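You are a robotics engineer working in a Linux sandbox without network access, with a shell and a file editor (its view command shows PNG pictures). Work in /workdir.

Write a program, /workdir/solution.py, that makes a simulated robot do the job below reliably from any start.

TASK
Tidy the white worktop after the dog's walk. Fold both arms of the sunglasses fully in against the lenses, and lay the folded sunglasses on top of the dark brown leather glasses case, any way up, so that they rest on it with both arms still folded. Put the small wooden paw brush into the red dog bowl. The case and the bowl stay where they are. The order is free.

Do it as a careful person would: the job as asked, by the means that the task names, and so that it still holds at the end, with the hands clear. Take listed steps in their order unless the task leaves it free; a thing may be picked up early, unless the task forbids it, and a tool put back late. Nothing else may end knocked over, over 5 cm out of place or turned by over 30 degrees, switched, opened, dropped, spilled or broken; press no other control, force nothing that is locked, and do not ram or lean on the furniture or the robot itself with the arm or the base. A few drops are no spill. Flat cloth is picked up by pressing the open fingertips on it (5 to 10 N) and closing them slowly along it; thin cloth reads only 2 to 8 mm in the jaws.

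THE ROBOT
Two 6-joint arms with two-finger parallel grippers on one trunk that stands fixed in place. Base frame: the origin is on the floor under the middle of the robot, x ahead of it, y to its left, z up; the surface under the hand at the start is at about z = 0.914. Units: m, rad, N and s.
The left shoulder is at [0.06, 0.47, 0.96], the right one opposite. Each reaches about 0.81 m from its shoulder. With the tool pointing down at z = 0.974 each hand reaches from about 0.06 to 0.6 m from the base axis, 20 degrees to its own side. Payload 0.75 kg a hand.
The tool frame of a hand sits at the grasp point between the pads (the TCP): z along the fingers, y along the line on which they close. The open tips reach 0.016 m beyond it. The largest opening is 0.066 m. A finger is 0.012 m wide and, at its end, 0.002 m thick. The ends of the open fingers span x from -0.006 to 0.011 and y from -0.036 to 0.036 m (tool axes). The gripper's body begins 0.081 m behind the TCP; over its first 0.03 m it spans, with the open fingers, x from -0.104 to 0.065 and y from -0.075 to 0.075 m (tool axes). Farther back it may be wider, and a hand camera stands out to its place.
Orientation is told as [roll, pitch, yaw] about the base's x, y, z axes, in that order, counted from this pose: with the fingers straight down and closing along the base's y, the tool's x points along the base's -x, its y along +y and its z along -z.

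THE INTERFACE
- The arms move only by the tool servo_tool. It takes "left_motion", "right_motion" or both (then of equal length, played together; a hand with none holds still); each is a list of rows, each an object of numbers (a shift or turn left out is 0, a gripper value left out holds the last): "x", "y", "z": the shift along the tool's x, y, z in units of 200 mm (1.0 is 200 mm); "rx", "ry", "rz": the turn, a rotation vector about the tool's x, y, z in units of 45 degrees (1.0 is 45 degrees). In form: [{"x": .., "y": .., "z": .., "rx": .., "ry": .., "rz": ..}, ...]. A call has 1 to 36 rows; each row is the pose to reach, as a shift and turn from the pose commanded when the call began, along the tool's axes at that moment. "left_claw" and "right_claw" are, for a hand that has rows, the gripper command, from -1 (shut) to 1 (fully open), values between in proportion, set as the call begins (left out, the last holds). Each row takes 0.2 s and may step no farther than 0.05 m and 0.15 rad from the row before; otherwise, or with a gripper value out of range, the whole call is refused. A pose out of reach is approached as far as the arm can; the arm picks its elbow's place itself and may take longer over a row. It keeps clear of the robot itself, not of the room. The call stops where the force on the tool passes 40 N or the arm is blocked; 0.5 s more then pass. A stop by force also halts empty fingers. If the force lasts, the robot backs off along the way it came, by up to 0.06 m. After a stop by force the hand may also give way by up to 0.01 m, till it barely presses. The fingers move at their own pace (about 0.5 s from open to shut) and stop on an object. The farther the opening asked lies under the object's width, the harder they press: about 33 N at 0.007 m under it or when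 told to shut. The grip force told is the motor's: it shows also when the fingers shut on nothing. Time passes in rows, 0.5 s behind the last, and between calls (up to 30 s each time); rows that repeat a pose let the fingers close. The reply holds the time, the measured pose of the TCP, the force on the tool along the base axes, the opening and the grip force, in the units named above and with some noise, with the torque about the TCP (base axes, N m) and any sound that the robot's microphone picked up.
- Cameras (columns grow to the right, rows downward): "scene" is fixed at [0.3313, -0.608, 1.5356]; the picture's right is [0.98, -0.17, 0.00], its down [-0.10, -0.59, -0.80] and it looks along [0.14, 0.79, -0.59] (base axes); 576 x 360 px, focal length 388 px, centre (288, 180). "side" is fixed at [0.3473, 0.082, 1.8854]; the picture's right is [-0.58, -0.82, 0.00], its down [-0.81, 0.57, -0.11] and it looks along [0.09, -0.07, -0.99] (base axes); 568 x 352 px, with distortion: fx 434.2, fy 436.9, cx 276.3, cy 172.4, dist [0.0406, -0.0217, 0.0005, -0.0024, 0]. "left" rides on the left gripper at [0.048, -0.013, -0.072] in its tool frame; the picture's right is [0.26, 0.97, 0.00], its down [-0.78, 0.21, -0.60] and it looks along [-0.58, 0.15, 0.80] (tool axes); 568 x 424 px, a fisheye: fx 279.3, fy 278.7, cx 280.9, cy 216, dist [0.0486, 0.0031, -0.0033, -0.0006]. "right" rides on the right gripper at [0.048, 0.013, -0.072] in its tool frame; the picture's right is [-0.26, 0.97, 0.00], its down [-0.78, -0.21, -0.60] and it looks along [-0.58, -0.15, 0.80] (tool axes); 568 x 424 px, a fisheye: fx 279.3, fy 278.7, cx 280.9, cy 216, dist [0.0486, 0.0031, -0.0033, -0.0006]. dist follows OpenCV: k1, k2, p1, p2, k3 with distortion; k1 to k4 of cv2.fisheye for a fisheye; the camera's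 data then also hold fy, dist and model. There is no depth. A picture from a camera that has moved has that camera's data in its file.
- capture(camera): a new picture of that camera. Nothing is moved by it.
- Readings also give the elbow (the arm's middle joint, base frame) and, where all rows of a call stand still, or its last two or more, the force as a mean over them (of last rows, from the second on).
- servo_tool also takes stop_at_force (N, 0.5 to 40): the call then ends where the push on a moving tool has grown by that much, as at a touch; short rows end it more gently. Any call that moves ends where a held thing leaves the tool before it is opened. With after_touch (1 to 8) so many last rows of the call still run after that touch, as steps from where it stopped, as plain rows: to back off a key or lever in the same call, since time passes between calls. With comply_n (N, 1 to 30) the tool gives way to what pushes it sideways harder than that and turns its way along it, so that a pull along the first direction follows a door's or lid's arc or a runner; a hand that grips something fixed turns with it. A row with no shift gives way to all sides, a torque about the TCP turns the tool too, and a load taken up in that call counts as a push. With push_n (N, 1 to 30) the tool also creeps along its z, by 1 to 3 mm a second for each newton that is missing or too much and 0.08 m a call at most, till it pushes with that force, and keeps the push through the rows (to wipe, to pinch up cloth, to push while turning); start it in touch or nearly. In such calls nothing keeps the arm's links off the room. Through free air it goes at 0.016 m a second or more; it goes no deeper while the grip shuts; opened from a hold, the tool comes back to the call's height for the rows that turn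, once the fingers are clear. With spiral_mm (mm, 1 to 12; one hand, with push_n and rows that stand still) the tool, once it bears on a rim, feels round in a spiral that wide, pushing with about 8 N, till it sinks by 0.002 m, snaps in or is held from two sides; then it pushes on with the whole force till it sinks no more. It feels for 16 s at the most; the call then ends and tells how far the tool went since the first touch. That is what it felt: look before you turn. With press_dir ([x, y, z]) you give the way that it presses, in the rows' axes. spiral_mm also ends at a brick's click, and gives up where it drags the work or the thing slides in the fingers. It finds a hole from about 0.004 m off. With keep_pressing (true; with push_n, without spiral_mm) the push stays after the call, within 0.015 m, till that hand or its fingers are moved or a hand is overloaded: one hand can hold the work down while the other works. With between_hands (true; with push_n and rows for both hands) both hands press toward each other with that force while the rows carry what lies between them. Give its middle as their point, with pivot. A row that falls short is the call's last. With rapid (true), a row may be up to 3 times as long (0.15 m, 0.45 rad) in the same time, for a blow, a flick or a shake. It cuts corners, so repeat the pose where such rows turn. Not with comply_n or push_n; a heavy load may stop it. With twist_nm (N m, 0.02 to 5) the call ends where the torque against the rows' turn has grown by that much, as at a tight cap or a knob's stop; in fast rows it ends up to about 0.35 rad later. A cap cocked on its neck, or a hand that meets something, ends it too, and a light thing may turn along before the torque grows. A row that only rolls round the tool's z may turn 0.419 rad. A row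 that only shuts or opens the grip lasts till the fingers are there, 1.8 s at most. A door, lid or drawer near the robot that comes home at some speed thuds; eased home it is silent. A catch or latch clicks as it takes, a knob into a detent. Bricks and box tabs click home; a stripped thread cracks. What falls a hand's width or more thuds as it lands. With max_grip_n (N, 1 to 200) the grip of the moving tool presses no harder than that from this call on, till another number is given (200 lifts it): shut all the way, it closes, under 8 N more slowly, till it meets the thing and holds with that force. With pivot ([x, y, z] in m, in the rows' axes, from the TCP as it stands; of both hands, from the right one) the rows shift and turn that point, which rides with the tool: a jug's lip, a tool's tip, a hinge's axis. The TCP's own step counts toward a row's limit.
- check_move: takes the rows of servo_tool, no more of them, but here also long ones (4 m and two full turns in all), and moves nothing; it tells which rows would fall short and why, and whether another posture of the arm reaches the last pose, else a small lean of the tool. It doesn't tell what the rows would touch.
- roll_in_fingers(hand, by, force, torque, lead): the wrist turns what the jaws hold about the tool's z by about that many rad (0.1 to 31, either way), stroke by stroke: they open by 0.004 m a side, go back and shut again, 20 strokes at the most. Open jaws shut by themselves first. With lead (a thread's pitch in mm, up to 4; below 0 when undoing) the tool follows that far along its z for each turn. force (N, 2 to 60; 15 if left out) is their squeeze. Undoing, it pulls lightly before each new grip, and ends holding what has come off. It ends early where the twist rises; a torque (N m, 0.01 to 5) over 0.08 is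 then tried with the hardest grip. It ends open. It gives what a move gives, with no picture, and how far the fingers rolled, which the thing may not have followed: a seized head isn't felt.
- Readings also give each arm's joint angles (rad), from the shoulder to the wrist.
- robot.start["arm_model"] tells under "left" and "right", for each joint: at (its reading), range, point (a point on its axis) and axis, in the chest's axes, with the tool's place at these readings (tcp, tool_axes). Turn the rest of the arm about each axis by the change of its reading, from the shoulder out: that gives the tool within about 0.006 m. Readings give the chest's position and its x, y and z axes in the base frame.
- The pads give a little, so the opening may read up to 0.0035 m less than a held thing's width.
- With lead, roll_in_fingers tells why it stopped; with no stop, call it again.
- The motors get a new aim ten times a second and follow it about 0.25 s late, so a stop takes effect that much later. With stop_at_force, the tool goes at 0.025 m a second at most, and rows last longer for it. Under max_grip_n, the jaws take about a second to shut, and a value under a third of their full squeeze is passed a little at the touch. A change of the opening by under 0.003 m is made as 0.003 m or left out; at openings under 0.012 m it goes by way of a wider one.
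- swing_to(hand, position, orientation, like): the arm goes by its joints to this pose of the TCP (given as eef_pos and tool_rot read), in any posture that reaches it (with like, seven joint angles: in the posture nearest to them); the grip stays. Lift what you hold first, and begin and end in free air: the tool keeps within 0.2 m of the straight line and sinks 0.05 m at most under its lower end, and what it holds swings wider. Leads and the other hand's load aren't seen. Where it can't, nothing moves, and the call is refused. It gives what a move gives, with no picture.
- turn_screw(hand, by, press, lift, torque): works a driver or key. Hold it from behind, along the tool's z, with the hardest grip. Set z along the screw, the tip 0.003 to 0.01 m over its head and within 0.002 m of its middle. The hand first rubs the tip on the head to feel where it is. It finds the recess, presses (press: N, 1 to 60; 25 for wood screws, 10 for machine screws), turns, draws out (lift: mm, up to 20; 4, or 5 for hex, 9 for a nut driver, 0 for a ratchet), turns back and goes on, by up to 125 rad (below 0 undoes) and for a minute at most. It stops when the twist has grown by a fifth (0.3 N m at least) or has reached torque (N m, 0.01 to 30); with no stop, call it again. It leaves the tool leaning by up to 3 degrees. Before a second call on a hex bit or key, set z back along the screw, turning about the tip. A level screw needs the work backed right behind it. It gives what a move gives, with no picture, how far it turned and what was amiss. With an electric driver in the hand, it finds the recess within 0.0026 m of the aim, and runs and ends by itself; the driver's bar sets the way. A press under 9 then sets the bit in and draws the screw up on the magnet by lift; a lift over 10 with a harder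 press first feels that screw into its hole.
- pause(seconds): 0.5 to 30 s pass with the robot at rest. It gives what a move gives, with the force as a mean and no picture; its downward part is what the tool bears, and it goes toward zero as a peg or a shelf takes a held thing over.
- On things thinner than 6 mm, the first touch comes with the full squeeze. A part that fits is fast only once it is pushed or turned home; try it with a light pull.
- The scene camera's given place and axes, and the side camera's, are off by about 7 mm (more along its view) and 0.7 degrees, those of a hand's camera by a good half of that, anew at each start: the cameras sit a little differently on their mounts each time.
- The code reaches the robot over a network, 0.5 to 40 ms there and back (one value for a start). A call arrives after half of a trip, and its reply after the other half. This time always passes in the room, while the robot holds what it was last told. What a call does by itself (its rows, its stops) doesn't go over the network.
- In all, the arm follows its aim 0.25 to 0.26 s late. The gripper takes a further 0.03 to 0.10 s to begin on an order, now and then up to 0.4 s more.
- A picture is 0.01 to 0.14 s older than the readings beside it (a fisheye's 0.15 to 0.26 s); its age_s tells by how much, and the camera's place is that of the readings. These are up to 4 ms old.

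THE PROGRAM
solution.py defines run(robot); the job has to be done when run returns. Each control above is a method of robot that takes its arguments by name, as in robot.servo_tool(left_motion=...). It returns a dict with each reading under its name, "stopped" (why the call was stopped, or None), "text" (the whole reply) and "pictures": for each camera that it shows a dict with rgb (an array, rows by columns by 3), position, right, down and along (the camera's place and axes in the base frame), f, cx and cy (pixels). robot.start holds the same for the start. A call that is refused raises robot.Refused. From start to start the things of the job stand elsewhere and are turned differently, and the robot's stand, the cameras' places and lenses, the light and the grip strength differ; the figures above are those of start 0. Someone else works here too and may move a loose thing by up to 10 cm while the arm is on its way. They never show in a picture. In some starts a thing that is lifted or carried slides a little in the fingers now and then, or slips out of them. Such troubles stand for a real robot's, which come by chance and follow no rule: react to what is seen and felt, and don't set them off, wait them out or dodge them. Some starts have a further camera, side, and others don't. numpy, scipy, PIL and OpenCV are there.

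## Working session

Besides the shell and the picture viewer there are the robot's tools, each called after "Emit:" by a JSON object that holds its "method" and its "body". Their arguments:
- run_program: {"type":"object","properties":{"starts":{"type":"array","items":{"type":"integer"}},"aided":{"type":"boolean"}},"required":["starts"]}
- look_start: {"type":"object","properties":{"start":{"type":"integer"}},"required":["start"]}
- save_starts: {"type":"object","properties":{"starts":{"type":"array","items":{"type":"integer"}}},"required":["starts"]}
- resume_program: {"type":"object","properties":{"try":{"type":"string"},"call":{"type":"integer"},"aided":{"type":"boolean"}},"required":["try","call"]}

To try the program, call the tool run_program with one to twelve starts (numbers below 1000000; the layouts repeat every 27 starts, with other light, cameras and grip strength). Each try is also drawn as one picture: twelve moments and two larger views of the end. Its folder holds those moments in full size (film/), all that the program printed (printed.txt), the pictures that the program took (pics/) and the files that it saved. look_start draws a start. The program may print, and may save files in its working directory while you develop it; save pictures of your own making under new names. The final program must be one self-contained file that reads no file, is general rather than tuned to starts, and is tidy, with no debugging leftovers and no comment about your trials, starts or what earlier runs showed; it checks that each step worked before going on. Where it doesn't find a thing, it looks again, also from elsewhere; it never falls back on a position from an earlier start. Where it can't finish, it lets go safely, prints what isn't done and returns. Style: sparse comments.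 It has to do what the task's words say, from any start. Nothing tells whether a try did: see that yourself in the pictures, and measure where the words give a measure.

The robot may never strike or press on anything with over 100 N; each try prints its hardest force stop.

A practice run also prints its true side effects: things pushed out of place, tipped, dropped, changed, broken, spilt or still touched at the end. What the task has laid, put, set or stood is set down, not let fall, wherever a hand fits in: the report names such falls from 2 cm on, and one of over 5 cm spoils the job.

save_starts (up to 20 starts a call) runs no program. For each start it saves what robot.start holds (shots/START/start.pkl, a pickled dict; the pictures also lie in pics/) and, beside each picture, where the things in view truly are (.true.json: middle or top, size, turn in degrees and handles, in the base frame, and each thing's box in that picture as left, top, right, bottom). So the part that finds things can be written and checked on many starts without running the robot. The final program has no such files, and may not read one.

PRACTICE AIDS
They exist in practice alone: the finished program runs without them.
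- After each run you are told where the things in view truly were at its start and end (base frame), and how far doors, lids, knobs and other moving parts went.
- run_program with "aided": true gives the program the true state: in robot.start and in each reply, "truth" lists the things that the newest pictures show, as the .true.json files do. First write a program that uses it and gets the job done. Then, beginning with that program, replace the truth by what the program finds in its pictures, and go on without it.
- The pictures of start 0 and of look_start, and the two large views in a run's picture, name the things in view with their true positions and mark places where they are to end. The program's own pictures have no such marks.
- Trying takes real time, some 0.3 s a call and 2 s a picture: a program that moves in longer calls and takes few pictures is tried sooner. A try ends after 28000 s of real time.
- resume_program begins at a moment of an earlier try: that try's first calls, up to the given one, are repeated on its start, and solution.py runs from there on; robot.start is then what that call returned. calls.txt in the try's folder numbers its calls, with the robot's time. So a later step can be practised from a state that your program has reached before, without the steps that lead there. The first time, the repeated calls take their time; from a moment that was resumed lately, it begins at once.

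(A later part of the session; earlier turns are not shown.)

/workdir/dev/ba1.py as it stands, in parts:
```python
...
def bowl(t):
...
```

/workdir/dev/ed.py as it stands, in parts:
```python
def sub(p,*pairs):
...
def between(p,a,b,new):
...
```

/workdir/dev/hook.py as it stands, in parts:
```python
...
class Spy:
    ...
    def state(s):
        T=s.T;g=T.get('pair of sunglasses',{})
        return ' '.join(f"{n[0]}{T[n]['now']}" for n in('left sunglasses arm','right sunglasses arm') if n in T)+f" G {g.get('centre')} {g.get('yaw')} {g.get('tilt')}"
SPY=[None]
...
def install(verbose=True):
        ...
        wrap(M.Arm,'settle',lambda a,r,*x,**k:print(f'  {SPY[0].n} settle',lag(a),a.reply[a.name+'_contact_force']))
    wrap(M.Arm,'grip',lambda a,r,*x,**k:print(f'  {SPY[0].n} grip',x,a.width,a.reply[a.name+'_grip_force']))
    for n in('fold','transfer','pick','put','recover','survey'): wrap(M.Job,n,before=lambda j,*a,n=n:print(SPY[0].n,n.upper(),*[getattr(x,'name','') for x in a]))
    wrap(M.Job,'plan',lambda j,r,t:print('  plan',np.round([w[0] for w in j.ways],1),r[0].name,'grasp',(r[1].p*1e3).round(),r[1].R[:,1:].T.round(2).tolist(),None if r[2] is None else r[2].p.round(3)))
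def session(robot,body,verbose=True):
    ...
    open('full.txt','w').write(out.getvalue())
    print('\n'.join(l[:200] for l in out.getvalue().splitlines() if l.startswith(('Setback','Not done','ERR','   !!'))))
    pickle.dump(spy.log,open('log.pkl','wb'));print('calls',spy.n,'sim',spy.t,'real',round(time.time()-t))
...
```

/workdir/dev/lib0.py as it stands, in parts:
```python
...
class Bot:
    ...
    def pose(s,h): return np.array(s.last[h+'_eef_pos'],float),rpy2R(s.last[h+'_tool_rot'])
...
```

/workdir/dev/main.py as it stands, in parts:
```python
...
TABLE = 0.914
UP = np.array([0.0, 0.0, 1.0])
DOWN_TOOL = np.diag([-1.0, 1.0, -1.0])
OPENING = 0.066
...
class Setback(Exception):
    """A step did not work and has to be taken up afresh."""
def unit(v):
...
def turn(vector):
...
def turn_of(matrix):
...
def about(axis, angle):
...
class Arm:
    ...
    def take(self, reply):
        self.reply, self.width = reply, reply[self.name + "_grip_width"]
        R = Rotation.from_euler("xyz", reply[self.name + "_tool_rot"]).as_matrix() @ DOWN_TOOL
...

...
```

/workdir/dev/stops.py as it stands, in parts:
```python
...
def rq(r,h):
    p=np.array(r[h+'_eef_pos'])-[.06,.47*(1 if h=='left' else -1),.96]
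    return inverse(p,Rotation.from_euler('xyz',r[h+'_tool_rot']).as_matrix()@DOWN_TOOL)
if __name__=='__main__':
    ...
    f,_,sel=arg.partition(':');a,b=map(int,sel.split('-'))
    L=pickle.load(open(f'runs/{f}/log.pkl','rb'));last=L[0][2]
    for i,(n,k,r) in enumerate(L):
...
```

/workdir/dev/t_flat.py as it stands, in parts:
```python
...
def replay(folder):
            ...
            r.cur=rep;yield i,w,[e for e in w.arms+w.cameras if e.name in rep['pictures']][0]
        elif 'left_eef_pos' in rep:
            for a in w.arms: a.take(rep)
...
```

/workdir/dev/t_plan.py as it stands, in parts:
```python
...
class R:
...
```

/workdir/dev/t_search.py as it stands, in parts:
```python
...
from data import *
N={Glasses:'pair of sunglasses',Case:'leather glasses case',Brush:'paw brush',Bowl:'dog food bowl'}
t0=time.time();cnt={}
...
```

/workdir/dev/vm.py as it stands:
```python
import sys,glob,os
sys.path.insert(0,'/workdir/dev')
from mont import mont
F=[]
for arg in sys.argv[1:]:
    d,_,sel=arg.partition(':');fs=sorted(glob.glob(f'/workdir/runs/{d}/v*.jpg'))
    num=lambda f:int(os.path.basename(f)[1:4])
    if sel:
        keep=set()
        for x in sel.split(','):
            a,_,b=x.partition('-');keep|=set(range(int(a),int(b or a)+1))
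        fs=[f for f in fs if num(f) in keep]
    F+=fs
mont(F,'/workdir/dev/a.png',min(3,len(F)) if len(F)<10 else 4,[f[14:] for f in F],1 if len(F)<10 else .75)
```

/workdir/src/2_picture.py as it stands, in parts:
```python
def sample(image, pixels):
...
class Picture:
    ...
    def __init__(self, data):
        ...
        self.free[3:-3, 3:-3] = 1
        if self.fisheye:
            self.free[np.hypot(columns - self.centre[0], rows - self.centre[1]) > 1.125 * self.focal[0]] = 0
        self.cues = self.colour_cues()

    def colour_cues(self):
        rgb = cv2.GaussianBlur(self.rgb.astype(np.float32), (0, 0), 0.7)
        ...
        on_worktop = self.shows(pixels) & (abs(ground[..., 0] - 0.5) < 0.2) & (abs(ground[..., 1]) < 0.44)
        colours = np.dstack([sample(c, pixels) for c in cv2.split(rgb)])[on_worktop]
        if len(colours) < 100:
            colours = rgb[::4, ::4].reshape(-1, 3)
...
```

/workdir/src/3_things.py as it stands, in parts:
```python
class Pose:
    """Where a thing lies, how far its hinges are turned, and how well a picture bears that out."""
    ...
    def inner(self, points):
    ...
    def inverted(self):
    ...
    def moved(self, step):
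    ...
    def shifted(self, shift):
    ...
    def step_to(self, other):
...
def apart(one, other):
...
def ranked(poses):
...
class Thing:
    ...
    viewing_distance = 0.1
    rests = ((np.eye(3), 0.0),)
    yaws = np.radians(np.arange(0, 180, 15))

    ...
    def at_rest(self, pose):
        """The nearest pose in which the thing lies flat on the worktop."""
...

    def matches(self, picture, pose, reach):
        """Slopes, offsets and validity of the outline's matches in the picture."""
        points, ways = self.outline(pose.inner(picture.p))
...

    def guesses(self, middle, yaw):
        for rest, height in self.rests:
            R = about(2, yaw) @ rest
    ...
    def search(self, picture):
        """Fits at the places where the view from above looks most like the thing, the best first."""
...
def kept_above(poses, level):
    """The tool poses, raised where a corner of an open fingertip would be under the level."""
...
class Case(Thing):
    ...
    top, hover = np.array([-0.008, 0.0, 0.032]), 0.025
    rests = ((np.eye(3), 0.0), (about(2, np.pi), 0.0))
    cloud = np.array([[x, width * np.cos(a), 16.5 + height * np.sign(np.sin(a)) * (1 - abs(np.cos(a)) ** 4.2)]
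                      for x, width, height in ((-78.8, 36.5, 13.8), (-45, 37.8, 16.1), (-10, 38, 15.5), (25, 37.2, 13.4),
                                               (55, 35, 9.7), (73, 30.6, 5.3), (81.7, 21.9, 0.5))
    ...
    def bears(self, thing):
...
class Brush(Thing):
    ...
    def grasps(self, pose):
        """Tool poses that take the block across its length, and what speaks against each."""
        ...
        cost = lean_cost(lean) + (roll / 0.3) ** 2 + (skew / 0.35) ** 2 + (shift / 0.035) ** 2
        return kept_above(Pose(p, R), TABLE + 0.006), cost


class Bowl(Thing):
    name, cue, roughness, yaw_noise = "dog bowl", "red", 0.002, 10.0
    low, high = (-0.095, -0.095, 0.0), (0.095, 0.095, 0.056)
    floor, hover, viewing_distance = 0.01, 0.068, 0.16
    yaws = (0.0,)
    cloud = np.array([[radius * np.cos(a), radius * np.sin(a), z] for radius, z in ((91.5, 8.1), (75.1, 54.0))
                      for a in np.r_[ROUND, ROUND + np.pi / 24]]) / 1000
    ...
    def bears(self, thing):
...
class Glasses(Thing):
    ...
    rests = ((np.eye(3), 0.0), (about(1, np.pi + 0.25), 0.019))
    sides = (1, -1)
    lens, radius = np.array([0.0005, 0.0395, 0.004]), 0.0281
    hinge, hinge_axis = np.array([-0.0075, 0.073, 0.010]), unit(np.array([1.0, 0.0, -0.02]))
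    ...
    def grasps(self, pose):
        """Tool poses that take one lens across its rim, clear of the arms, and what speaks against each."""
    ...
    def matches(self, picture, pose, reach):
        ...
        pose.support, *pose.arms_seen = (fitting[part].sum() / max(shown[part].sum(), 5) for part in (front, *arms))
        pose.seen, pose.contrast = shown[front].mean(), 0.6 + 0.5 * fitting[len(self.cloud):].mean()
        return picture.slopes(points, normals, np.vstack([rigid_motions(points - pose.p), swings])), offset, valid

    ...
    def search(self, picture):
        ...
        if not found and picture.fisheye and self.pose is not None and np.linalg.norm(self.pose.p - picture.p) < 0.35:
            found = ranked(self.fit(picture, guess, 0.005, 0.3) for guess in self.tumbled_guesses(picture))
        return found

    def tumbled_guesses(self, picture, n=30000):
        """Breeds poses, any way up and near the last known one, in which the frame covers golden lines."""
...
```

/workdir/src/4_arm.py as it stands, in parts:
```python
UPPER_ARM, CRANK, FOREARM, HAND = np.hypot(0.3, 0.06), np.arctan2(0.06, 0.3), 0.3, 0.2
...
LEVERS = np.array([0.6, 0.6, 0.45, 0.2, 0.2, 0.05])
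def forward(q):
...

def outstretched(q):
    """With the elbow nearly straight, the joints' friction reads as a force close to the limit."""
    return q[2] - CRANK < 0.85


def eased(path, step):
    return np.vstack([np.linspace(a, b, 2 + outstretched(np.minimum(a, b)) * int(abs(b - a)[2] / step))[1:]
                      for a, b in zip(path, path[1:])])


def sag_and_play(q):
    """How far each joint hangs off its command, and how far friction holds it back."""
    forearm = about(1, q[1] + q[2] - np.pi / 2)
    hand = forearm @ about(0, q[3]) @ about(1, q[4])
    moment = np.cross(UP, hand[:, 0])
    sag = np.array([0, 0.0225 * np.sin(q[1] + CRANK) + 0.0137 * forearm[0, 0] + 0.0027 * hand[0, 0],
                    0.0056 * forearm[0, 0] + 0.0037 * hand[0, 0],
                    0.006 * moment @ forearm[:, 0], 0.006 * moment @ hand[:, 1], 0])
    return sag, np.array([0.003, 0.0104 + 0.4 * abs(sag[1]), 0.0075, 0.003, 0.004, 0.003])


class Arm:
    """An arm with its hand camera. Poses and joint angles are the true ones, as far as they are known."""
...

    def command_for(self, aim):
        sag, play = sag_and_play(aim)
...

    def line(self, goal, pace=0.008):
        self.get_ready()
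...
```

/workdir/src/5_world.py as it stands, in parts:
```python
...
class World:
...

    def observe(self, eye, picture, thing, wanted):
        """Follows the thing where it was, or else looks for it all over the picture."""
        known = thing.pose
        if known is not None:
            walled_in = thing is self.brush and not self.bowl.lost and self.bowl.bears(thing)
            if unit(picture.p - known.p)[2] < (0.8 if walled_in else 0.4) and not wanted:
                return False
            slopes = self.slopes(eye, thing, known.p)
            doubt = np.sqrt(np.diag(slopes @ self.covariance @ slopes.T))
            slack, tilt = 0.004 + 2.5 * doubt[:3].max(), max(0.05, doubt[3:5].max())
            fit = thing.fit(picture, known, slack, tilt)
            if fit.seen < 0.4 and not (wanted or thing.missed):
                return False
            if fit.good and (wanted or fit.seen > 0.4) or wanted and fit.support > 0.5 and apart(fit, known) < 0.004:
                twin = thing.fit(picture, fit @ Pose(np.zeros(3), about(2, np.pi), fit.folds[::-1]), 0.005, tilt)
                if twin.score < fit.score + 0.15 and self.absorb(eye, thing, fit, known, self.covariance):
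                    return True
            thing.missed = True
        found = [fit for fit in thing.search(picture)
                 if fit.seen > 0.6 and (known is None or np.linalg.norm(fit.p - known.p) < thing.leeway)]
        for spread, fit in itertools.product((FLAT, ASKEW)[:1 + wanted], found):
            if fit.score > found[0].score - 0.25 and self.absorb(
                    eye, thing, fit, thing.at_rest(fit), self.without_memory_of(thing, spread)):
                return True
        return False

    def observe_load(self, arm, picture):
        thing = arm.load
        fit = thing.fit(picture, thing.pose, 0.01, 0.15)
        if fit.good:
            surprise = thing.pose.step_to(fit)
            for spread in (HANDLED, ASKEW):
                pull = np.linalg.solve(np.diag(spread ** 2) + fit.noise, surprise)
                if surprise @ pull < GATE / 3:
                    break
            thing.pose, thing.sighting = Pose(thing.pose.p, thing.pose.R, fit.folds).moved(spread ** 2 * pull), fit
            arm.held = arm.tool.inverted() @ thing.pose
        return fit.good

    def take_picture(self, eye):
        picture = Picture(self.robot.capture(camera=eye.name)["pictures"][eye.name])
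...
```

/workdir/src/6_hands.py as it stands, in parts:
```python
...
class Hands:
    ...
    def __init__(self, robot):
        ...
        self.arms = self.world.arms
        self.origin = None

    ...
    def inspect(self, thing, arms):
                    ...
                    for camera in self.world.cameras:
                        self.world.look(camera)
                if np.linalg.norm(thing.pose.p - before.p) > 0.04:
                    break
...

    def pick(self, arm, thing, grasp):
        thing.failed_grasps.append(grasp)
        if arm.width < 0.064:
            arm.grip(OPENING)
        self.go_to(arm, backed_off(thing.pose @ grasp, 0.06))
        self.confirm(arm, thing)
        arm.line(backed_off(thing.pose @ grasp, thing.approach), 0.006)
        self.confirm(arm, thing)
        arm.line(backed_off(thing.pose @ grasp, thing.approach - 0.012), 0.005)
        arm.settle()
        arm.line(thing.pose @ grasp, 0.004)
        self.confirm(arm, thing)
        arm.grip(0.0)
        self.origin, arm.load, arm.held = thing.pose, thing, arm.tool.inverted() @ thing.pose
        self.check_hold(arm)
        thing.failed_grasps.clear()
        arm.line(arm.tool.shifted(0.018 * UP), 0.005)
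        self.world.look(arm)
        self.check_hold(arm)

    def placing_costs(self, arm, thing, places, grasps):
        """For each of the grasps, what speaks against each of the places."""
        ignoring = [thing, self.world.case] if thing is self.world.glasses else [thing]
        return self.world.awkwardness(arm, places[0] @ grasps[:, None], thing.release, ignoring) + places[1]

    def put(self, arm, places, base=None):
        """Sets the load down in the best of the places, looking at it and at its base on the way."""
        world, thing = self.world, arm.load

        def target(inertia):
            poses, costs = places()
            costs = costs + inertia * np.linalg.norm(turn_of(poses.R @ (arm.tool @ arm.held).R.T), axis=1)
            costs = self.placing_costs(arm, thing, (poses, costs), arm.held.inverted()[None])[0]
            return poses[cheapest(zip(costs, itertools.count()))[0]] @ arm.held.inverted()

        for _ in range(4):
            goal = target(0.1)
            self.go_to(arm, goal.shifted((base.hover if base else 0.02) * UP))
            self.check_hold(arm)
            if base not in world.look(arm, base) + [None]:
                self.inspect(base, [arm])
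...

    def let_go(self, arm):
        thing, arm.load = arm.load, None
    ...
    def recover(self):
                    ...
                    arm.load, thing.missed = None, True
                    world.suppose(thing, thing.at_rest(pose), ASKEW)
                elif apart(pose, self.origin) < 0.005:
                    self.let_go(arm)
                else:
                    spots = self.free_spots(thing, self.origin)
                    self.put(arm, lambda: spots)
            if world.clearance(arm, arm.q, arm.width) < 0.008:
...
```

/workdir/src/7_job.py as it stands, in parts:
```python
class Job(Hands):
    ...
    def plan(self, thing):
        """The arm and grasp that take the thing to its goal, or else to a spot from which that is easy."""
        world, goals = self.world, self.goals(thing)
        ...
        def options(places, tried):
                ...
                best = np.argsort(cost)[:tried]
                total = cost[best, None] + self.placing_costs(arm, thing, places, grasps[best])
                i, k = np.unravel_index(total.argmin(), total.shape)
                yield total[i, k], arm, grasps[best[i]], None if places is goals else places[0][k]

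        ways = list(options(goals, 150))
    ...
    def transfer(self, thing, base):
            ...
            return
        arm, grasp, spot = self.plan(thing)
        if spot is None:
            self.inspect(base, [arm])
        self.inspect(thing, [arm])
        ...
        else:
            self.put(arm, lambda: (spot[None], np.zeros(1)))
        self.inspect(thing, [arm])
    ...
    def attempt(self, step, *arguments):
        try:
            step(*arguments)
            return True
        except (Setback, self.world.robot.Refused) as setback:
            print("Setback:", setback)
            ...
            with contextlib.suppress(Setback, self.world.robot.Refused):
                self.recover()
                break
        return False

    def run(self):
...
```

View /workdir/dev/a.png

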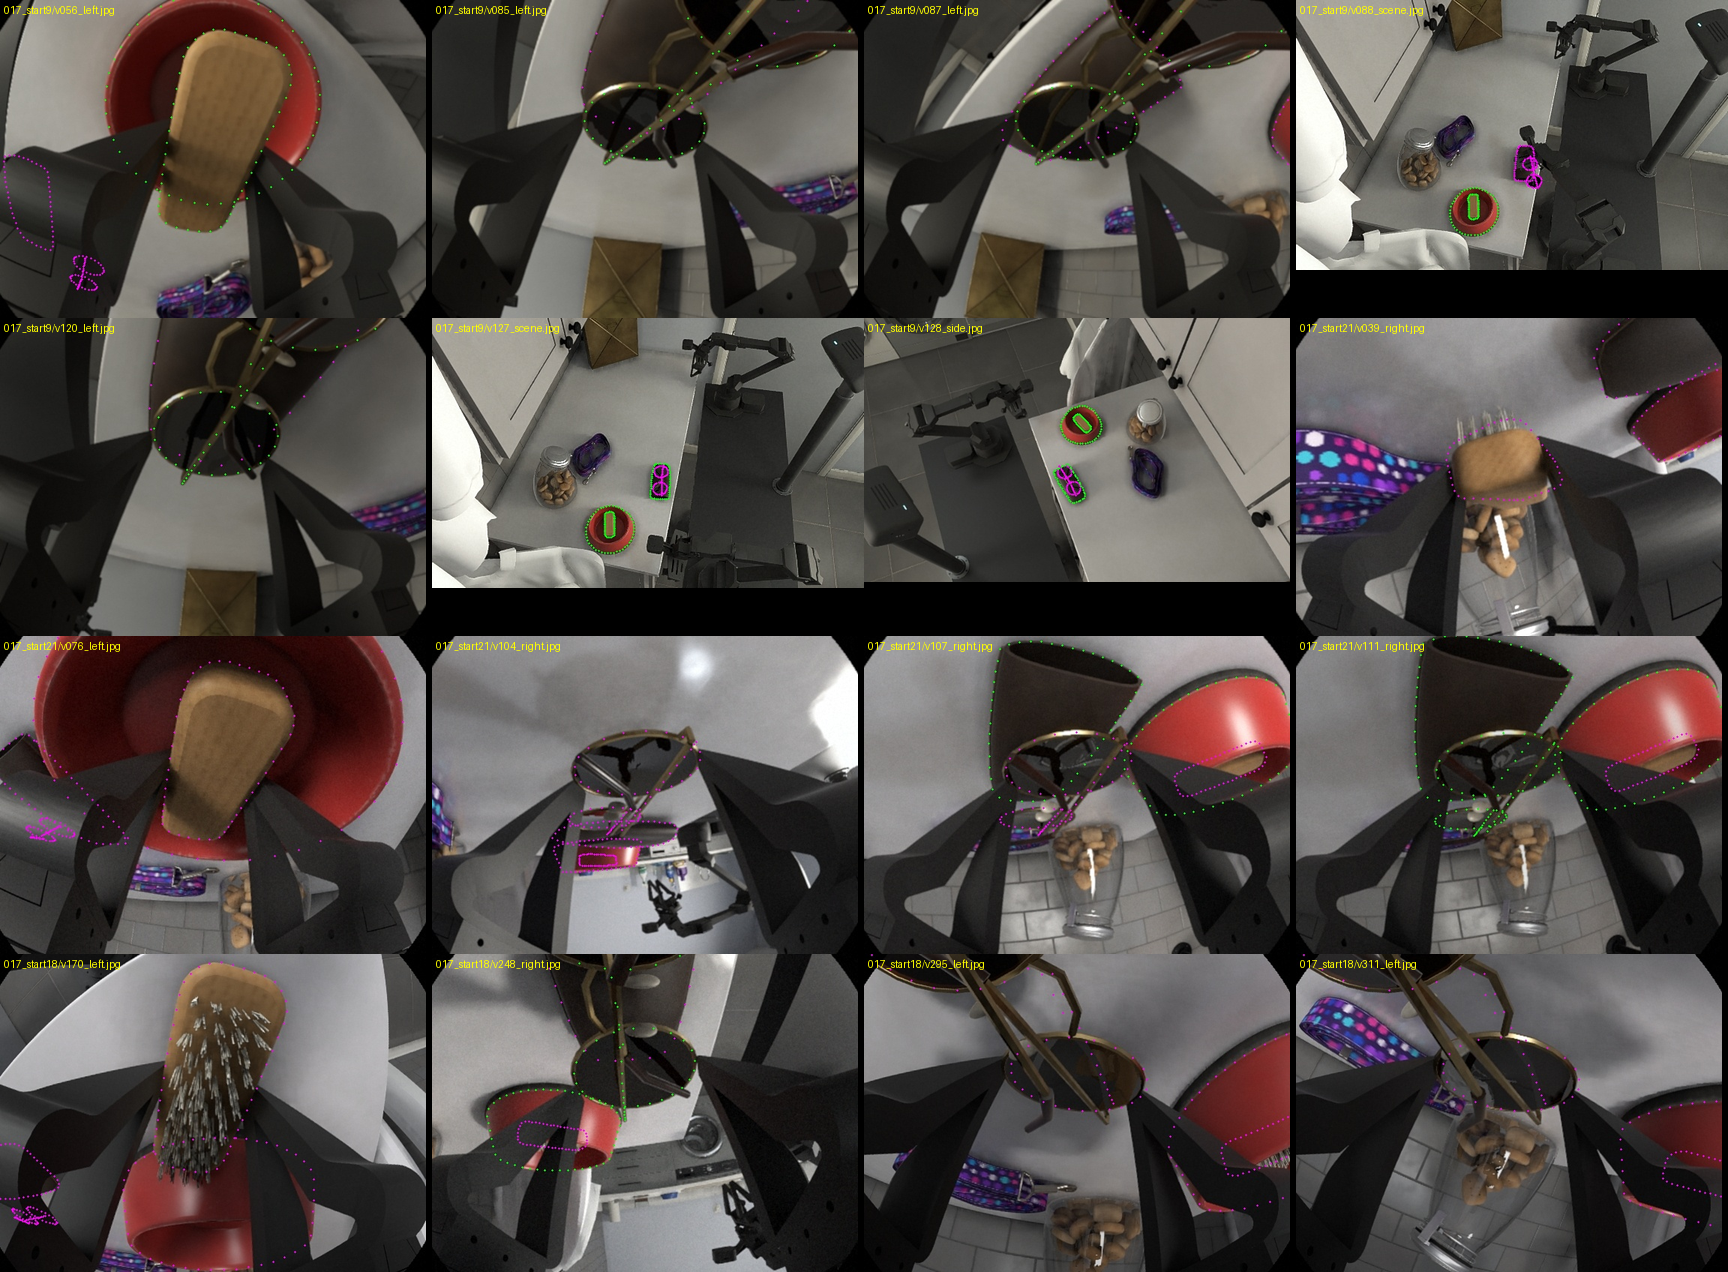

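```bash
cd /workdir && cat > dev/slide.py <<'E'
from stops import *
for f in sys.argv[1:]:
    L=pickle.load(open(f'runs/{f}/log.pkl','rb'));last=L[0][2];T={};prev=None
    for i,(n,k,r) in enumerate(L):
        if 'left_eef_pos' in r: last=r
        T={t['name']:t for t in r.get('truth') or []}
        for h in('left','right'):
            w=last[h+'_grip_width']
            if last[h+'_grip_force']>10 and w>.01:
                tool=Pose(last[h+'_eef_pos'],Rotation.from_euler('xyz',last[h+'_tool_rot']).as_matrix()@DOWN_TOOL)
                if w>.05 and 'left sunglasses arm' in T and 'right sunglasses arm' in T and 'pair of sunglasses' in T:
                    c=T['pair of sunglasses']['centre'];d=unit(np.subtract(T['left sunglasses arm']['pivot'],T['right sunglasses arm']['pivot']))
                elif w<.05 and 'paw brush' in T:
                    t=T['paw brush'];c=t['centre'];d=about(2,np.radians(t['yaw']))[:,0]
                else: continue
                v=np.r_[tool.inner(c)*1e3,d@tool.R*57]
                if prev is None or abs(v-prev).max()>2.5: print(f,i,h,w,last[h+'_grip_force'],v.round(),t.get('tilt') if w<.05 else '');prev=v
E
python dev/slide.py 017_start9 017_start10 017_start16 017_start18; python dev/vm.py 017_start18:264-280
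```

```text
017_start9 52 left 0.035 31.0 [ 6. -2.  8. 57.  4.  3.] 0
017_start9 55 left 0.035 31.3 [ 4. -2.  8. 56.  5. 11.] 9
017_start9 81 left 0.0586 31.0 [ 45.  15.  -4.  49.  17. -24.] 
017_start9 86 left 0.0586 30.7 [ 45.  13.  -2.  49.  16. -24.] 
017_start9 90 left 0.0586 31.2 [ 43.  18.  -0.  48.  16. -27.] 
017_start9 92 left 0.0586 30.9 [ 45.  14.  -2.  50.  16. -23.] 
017_start9 94 left 0.0576 28.6 [ 47.  10.  -2.  50.  13. -24.] 
017_start9 98 left 0.0576 28.0 [ 46.  15.  -2.  49.  12. -26.] 
017_start9 100 left 0.0576 28.3 [ 47.  11.  -2.  51.  12. -23.] 
017_start9 106 left 0.0576 28.3 [ 46.  15.  -1.  49.  12. -26.] 
017_start9 108 left 0.0571 25.8 [ 50.   8.  -3.  51.   9. -23.] 
017_start9 114 left 0.0571 26.6 [ 48.  14.  -1.  50.   9. -26.] 
017_start9 116 left 0.0571 26.2 [ 52.   7.   1.  54.   8. -17.] 
017_start9 117 left 0.0571 26.1 [ 51.   8.  -1.  53.   8. -20.] 
017_start10 54 left 0.0365 32.8 [ 19.   3.   1.  48.   5. -30.] 4
017_start10 99 left 0.0359 32.7 [ -3.   1.  17.  52.   2. -24.] 0
017_start10 102 left 0.0357 32.3 [ -2.  -0.  17.  55.   1. -16.] 10
017_start10 126 right 0.0584 33.1 [-27. -10.  32. -47. -12.  30.] 
017_start10 151 left 0.0569 32.6 [-32.   1.  25.  55.  -2. -16.] 
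017_start16 50 left 0.0371 21.3 [  6.   0.  13.  52.  -4. -24.] 0
017_start16 70 left 0.0355 20.4 [  8.   3.   5.  48.  -3. -31.] 12
017_start16 97 left 0.0355 20.8 [  8.   4.   8.  47.  -3. -33.] 1
017_start16 146 left 0.0353 21.5 [  8.   4.  11.  47.  -1. -32.] 0
017_start16 152 left 0.0353 20.2 [  8.   2.  12.  51.  -2. -25.] 7
017_start16 182 right 0.0164 20.8 [-219.  228.  117.   -8.   56.    4.] 0
017_start16 201 right 0.0585 21.1 [-27.  -7.  40. -47. -11.  31.] 
017_start16 204 right 0.0585 21.2 [-22.  -9.  45. -41. -11.  38.] 
017_start16 210 right 0.0585 20.8 [-26.  -8.  42. -46. -10.  32.] 
017_start18 43 left 0.035 28.1 [  0.   7.  18. -42.   3.  38.] 0
017_start18 66 left 0.035 28.1 [ -4.   6.  14. -43.   3.  37.] 0
017_start18 85 left 0.035 28.5 [ -0.   8.  19. -41.   3.  39.] 3
017_start18 108 left 0.035 28.2 [ -1.   6.  21. -47.   2.  32.] 0
017_start18 138 left 0.035 27.8 [ -1.   0.  23. -54.   2.  17.] 20
017_start18 144 left 0.035 27.9 [ -1.  -2.  23. -52.   1.  22.] 13
017_start18 168 left 0.035 28.1 [ 5. -0.  4. 57. -4. -1.] 180
017_start18 171 left 0.035 28.1 [ 6.  1.  4. 57. -1.  0.] 179
017_start18 196 right 0.0182 27.9 [-338.  -91.  127.  -43.   34.   16.] 180
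017_start18 215 right 0.0179 27.9 [-221.  126.  179.   -9.   55.   10.] 180
017_start18 243 right 0.0585 28.3 [ 37.  10.  -7.  48.  11. -29.] 
017_start18 244 right 0.0585 28.2 [ 39.   9.  -3.  50.  11. -24.] 
017_start18 246 right 0.0585 27.6 [ 40.   6.   0.  50.  12. -24.] 
017_start18 247 right 0.0585 28.3 [ 43.   8.   1.  50.  11. -26.] 
017_start18 253 right 0.0585 28.3 [ 37.   7.  -1.  52.  11. -21.] 
017_start18 293 left 0.057 28.1 [ 33. -18.  -8. -37.  32.  30.] 
017_start18 310 left 0.057 28.1 [ 30. -12.  -3. -36.  34.  28.] 
```

View /workdir/dev/a.png

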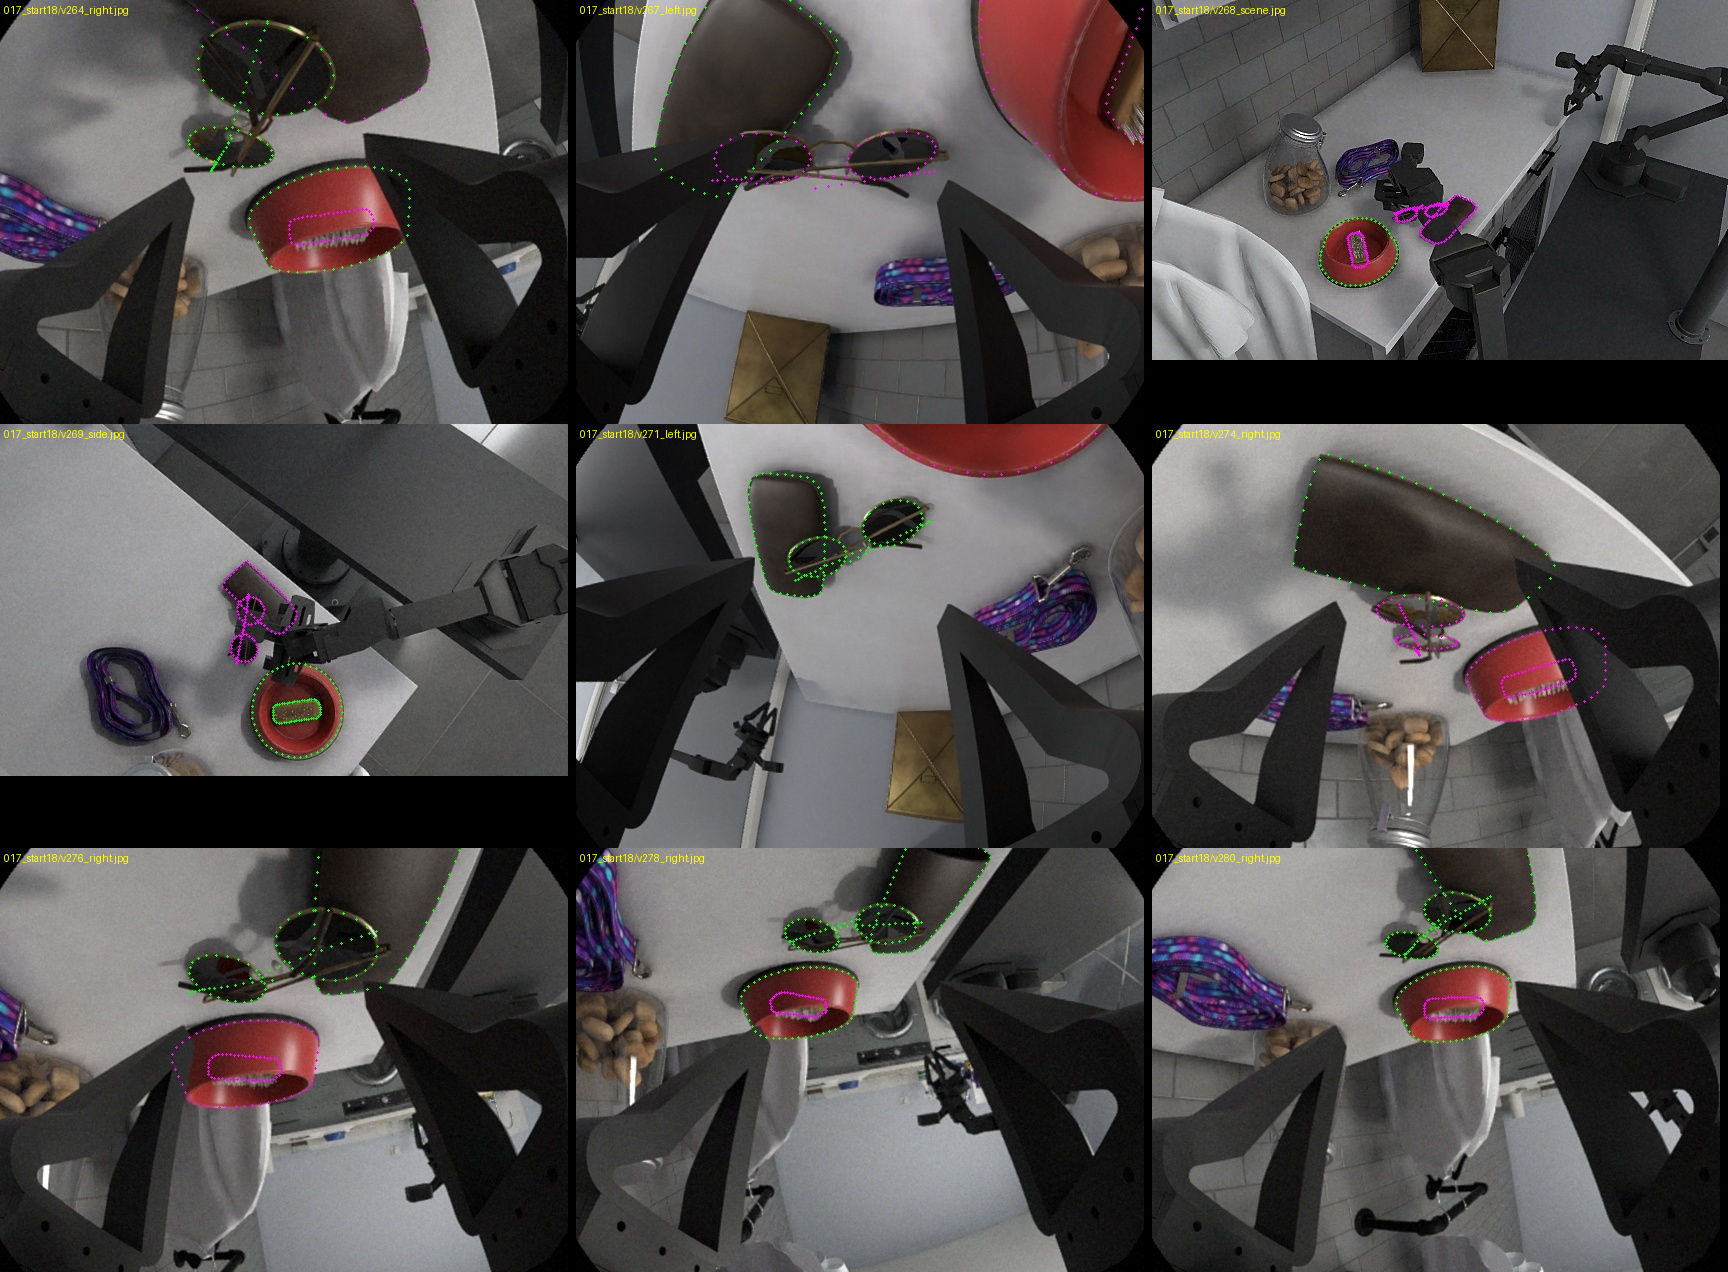

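```bash
cd /workdir && rm -rf old/src3 && cp -r src old/src3 && python - <<'E'
import sys;sys.path.insert(0,'dev')
from ed import *
# picture
sub('src/2_picture.py',
("""        colours = np.dstack([sample(c, pixels) for c in cv2.split(rgb)])[on_worktop]
""","""        if self.fisheye:
            on_worktop &= pixels[..., 1] < self.centre[1]
        colours = np.dstack([sample(c, pixels) for c in cv2.split(rgb)])[on_worktop]
        colours = colours[colours.min(1) > 0.65 * colours.max(1)]
"""))
# things
sub('src/3_things.py',
("""    rests = ((np.eye(3), 0.0),)
    yaws = np.radians""","""    rests, likenesses = ((np.eye(3), 0.0),), ()
    yaws = np.radians"""),
("""    def matches(self, picture, pose, reach):
        \"\"\"Slopes,""","""    def plausible(self, fit):
        \"\"\"Whether a fit that is too poor to go by still speaks for the thing being there.\"\"\"
        return fit.seen > 0.06 and fit.contrast > 0.7

    def squared(self, grasps):
        return grasps

    def matches(self, picture, pose, reach):
        \"\"\"Slopes,"""),
("""    def guesses(self, middle, yaw):
        for rest, height""","""    def turned_fits(self, picture, fit):
        \"\"\"Fits of the thing the other ways round in which it looks much the same.\"\"\"
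        guesses = (fit @ likeness for likeness in self.likenesses if fit.good)
        return [self.fit(picture, Pose(guess.p, guess.R, fit.folds), 0.005, 0.1) for guess in guesses]

    def guesses(self, middle, yaw):
        for rest, height"""),
("""    rests = ((np.eye(3), 0.0), (about(2, np.pi), 0.0))
""","""    rests = ((np.eye(3), 0.0), (about(2, np.pi), 0.0))
    likenesses = (Pose(np.zeros(3), about(2, np.pi)),)
"""),
("""        return kept_above(Pose(p, R), TABLE + 0.006), cost
""","""        return kept_above(Pose(p, R), TABLE + 0.006), cost

    def squared(self, grasps):
        \"\"\"The grasps as they are once the jaws have turned the block flat against their pads.\"\"\"
        closing = grasps.R[..., 1]
        face = np.sign(closing) * (abs(closing) == abs(closing[..., 1:]).max(-1, keepdims=True))
        angle = np.arccos((closing * face).sum(-1, keepdims=True).clip(-1, 1))
        return Pose(np.where(face, self.middle, grasps.p), turn(angle * unit(np.cross(closing, face))) @ grasps.R)
"""),
("""    sides = (1, -1)
""","""    likenesses = [Pose(height * UP, about(axis, np.pi)) for axis, height in enumerate((0.008, 0.008, 0.0))]
    sides = (1, -1)
"""),
("""        pose.seen, pose.contrast = shown[front].mean(), 0.6 + 0.5 * fitting[len(self.cloud):].mean()
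""","""        pose.seen = shown[front].mean()
        pose.contrast = 0.55 + 0.3 * fitting[front][len(self.cloud):].mean() + 0.4 * np.mean(pose.arms_seen)
"""),
("""    def guesses(self, middle, yaw):
        folds =""","""    def plausible(self, fit):
        return fit.support > 0.5

    def guesses(self, middle, yaw):
        folds ="""),
("""            found = ranked(self.fit(picture, guess, 0.005, 0.3) for guess in self.tumbled_guesses(picture))
        return found
""","""            found = ranked(self.fit(picture, guess, 0.005, 0.3) for guess in self.tumbled_guesses(picture))
        return ranked(found + self.turned_fits(picture, found[0])) if found and picture.fisheye else found
"""))
print(open('src/3_things.py').read().count('fitting[len(self.cloud):]'))
# world
between('src/5_world.py',"    def observe(self","    def take_picture",'''    def observe(self, eye, picture, thing, wanted):
        """Follows the thing where it was, or else looks for it all over the picture."""
        known, turned = thing.pose, []
        if known is not None:
            walled_in = thing is self.brush and not self.bowl.lost and self.bowl.bears(thing)
            if unit(picture.p - known.p)[2] < (0.8 if walled_in else 0.4) and not wanted:
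                return False
            slopes = self.slopes(eye, thing, known.p)
            doubt = np.sqrt(np.diag(slopes @ self.covariance @ slopes.T))
            fit = thing.fit(picture, known, 0.004 + 2.5 * doubt[:3].max(), max(0.05, doubt[3:5].max()))
            if fit.seen < 0.4 and not (wanted or thing.missed):
                return False
            turned = [other for other in thing.turned_fits(picture, fit) if other.score > fit.score + 0.15]
            if not turned and fit.good and (wanted or fit.seen > 0.4) and self.absorb(eye, thing, fit, known, self.covariance):
                return True
            if not turned and wanted and doubt[:3].max() < 0.005 and thing.plausible(fit) and apart(fit, known) < 0.008:
                thing.sighting, thing.missed = fit, False
                return True
            thing.missed = True
        found = [fit for fit in ranked(turned + thing.search(picture))
                 if fit.seen > 0.6 and (known is None or np.linalg.norm(fit.p - known.p) < thing.leeway)]
        for spread, fit in itertools.product((FLAT, ASKEW) if wanted else (FLAT,), found):
            if fit.score > found[0].score - 0.2 and self.absorb(
                    eye, thing, fit, thing.at_rest(fit), self.without_memory_of(thing, spread)):
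                return True
        return False

    @staticmethod
    def observe_load(arm, picture):
        """Finds how the load sits in the fingers, in which it may have slid or swung."""
        thing = arm.load
        for swing in (0, 0.25, -0.25, 0.5, -0.5):
            fit = thing.fit(picture, arm.tool @ Pose(np.zeros(3), about(1, swing)) @ arm.held, 0.01, 0.15)
            if fit.good or fit.support > 0.5 and apart(fit, thing.pose) < 0.005:
                break
        else:
            return False
        surprise = thing.pose.step_to(fit)
        for spread in (HANDLED, ASKEW):
            pull = np.linalg.solve(np.diag(spread ** 2) + fit.noise, surprise)
            if surprise @ pull < GATE / 3:
                break
        thing.pose, thing.sighting = Pose(thing.pose.p, thing.pose.R, fit.folds).moved(spread ** 2 * pull), fit
        arm.held = arm.tool.inverted() @ thing.pose
        return True

''')
# arm
between('src/4_arm.py',"def outstretched(q):","def sag_and_play",'''def outstretched(q):
    """Here the friction of shoulder and elbow reads as an overload when they turn against each other."""
    return q[2] - CRANK < 0.72


def by_turns(path, step):
    """The path from its second point on; where outstretched, these two take turns, the one that raises first."""
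    steps = []
    for start, end in zip(path, path[1:]):
        shoulder, elbow = (end - start)[1:3]
        if outstretched(np.minimum(start, end)) and shoulder * elbow < -1e-6:
            stairs = np.linspace(start, end, 2 + int(abs(elbow) / step))
            for a, b in zip(stairs, stairs[1:]):
                corner = (a + b) / 2
                corner[1:3] = np.minimum(a, b)[1:3]
                steps += [corner] * 3 + [b] * 3
        else:
            steps.append(end)
    return steps


''')
between('src/4_arm.py',"    def command_for(self","    def line(self",'''    def command_for(self, motion):
        """The command that holds the aim: it leads the joints by their sag and, the way they move, by their play."""
        self.side = np.clip(self.side + motion / 0.001, -1, 1)
        if outstretched(self.aim) and self.side[1] * self.side[2] < 0:
            busy, idle = (1, 2) if abs(motion[1]) > abs(motion[2]) else (2, 1)
            self.side[idle] = 0.3 * self.side[busy]
        sag, play = sag_and_play(self.aim)
        return self.aim - sag + self.side * play + (self.trims * [1 - self.side, 1 + self.side]).sum(0) / 2

    def send(self, commands, patience=2, **options):
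        commands = subdivide([self.command, *commands], 0.045, 0.135)
        for part in np.array_split(commands, -(-len(commands) // 36)):
            (p0, R0, _), (p, R, _) = forward(self.command), forward(part)
            rows = np.c_[(p - p0) @ R0 / 0.2, turn_of(R0.T @ R) / (np.pi / 4)].tolist()
            options[self.name + "_motion"] = [dict(zip(("x", "y", "z", "rx", "ry", "rz"), row)) for row in rows]
            self.take(self.robot.servo_tool(**options))
            trouble = self.reply["stopped"] or next((key for key in self.reply if "out of reach" in key), None)
            self.command = None if trouble else part[-1]
            if trouble and "force" in trouble and outstretched(self.read) and patience:
                self.anchor()
                reached = np.linalg.norm((commands - self.read) * LEVERS, axis=1).argmin()
                return self.send(commands[reached:].repeat(2, 0), patience - 1, **options)
            if trouble:
                raise Setback(f"the {self.name} arm {trouble}")

    def follow(self, path, pace=0.03):
        """Goes through the joint positions at so many metres a row."""
        self.get_ready()
        aims, commands = subdivide([self.aim, *(np.array(path) - self.offsets)], pace, 0.04 + 2 * pace), []
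        for aim in by_turns([self.aim, *aims], min(5 * pace, 0.06)):
            motion, self.aim = aim - self.aim, aim
            commands.append(self.command_for(motion))
        self.send(commands + commands[-1:] * 2)

    def settle(self, rounds=4):
        for _ in range(rounds):
            (wanted, _, _), (p, R, _) = forward(self.aim), forward(self.read)
            if np.linalg.norm(wanted - p) < 0.0013:
                break
            error = inverse(wanted, R) - self.read
            error *= abs(error) * LEVERS > 0.0005
            self.trims = np.clip(self.trims + 0.6 * error * [self.side < -0.9, self.side > 0.9], -0.015, 0.015)
            self.send([self.command_for(np.sign(error) + error * LEVERS)] * 2)

    def sink_to(self, height):
        """Lowers the tool till it is down at the height or presses lightly on something."""
        allowance = 0.007
        while allowance > 0 and self.tool.p[2] > height + 0.0007:
            step = min(self.tool.p[2] - height + 0.0007, allowance)
            allowance -= step
            self.line(self.aimed.shifted(-step * UP), 0.004)

''')
# hands
between('src/6_hands.py',"    def pick(self","    def let_go",'''    def pick(self, arm, thing, grasp):
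        thing.failed_grasps.append(grasp)
        if arm.width < 0.064:
            arm.grip(OPENING)
        self.go_to(arm, backed_off(thing.pose @ grasp, 0.06))
        self.confirm(arm, thing)
        arm.line(backed_off(thing.pose @ grasp, thing.approach), 0.006)
        self.confirm(arm, thing)
        for _ in range(3):
            arm.line(backed_off(thing.pose @ grasp, thing.approach - 0.012), 0.005)
            arm.settle()
            arm.line(thing.pose @ grasp, 0.004)
            arm.sink_to((thing.pose @ grasp).p[2])
            self.confirm(arm, thing)
            if arm.tool.p[2] < (thing.pose @ grasp).p[2] + 0.002:
                break
        arm.grip(0.0)
        self.origin, arm.load = thing.pose, thing
        arm.held = thing.squared(thing.pose.inverted() @ arm.tool).inverted()
        arm.held.folds = thing.pose.folds
        self.check_hold(arm)
        thing.failed_grasps.clear()
        arm.line(arm.tool.shifted(0.018 * UP), 0.005)
        self.world.look(arm)
        self.check_hold(arm)

    def placing_costs(self, arm, thing, places, grasps):
        """For each of the grasps, what speaks against each of the places."""
        ignoring = [thing, self.world.case] if thing is self.world.glasses else [thing]
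        return self.world.awkwardness(arm, places[0] @ grasps[:, None], thing.release, ignoring) + places[1]

    def put(self, arm, places, base=None):
        """Sets the load down in the best of the places, looking at it and at its base on the way."""
        world, thing = self.world, arm.load

        def target(inertia, worst=np.inf):
            (poses, costs), now = places(), arm.tool @ arm.held
            costs = self.placing_costs(arm, thing, (poses, costs), arm.held.inverted()[None])[0].clip(max=worst)
            way = np.linalg.norm(np.c_[30 * (poses.p - now.p)[:, :2], turn_of(poses.R @ now.R.T)], axis=1)
            return poses[cheapest(zip(costs + inertia * way, itertools.count()))[0]] @ arm.held.inverted()

        for _ in range(4):
            goal = target(0.1)
            self.go_to(arm, goal.shifted((base.hover if base else 0.02) * UP))
            self.check_hold(arm)
            if not any(base in world.look(eye, base) + [None] for eye in (arm, *world.cameras)):
                self.inspect(base, [arm])
                self.go_to(arm, goal.shifted(base.hover * UP))
            if apart(goal, target(3, 3)) < 0.012:
                break
        else:
            raise Setback(f"the place for the {thing.name} keeps changing")
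        arm.line(target(3, 3).shifted(0.01 * UP), 0.006)
        arm.settle(2)
        world.look(arm)
        self.check_hold(arm)
        goal = target(9, 1)
        arm.line(goal.shifted(0.001 * UP), 0.004)
        arm.sink_to(goal.p[2] + 0.003)
        self.let_go(arm)

''')
sub('src/6_hands.py',
("""                        self.world.look(camera)
                if np""","""                        self.world.look(camera, thing)
                if np"""),
("world.suppose(thing, thing.at_rest(pose), ASKEW)","world.suppose(thing, thing.at_rest(pose), FLAT)"),
("""                elif apart(pose, self.origin) < 0.005:
""","""                elif apart(arm.tool, self.taken_from) < 0.008:
"""),
("self.free_spots(thing, self.origin)","self.free_spots(thing, self.taken_from @ arm.held)"),
("self.origin, arm.load = thing.pose, thing","self.taken_from, arm.load = arm.tool, thing"),
("self.origin = None","self.taken_from = None"))
# job
sub('src/7_job.py',
("""                total = cost[best, None] + self.placing_costs(arm, thing, places, grasps[best])
                i, k = np.unravel_index(total.argmin(), total.shape)
                yield total[i, k], arm, grasps[best[i]], None if places is goals else places[0][k]
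""","""                total = cost[best] + self.placing_costs(arm, thing, places, thing.squared(grasps[best])).min(1)
                yield total.min(), arm, grasps[best[total.argmin()]], None if places is goals else places
"""),
("or else to a spot from which","or else to spots from which"),
("""        arm, grasp, spot = self.plan(thing)
        if spot is None:
            self.inspect""","""        arm, grasp, spots = self.plan(thing)
        if spots is None:
            self.inspect"""),
("""        arm, grasp, spot = self.plan(thing)
        self.pick(arm, thing, grasp)
        if spot is None:""","""        arm, grasp, spots = self.plan(thing)
        self.pick(arm, thing, grasp)
        if spots is None:"""),
("lambda: (spot[None], np.zeros(1))","lambda: spots"),
("""        try:
            step(*arguments)
""","""        try:
            self.recover()
            step(*arguments)
"""))
sub('dev/hook.py',("None if r[2] is None else r[2].p.round(3)","'' if r[2] is None else 'RELAY'"),("l[:200] for l","l[:90] for l"))
E
sh dev/build.sh; python dev/t_plan.py | awk '{print}' | cut -c1-110; python dev/t_rep.py 017_start18:260-280
```

```text
0
260 right e 1.1s d0.28 True
261 scene le 0.4s d1.41 True
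262 side le 0.4s d1.02 True
264 right l 1.2s d0.21 True
267 left e 0.5s d0.36 True
268 scene l 0.4s d1.41 True
269 side l 0.6s d1.02 True
271 left e 0.4s d0.46 True
274 right e 1.1s d0.25 True
276 right e 1.1s d0.16 True
278 right le 1.3s d0.19 True
280 right le 1.1s d0.21 TrueTraceback (most recent call last):
  File "/workdir/dev/t_plan.py", line 24, in <module>
    if sp is not None: t.pose=sp;im[t.distance(G)<0]=[255,0,0]
                                    ~~~~~~~~~~^^^
  File "/workdir/dev/main.py", line 325, in distance
    return box_distance(self.pose.inner(points), self.low, self.high)
                        ^^^^^^^^^^^^^^^
AttributeError: 'tuple' object has no attribute 'inner'. Did you mean: 'index'?
```

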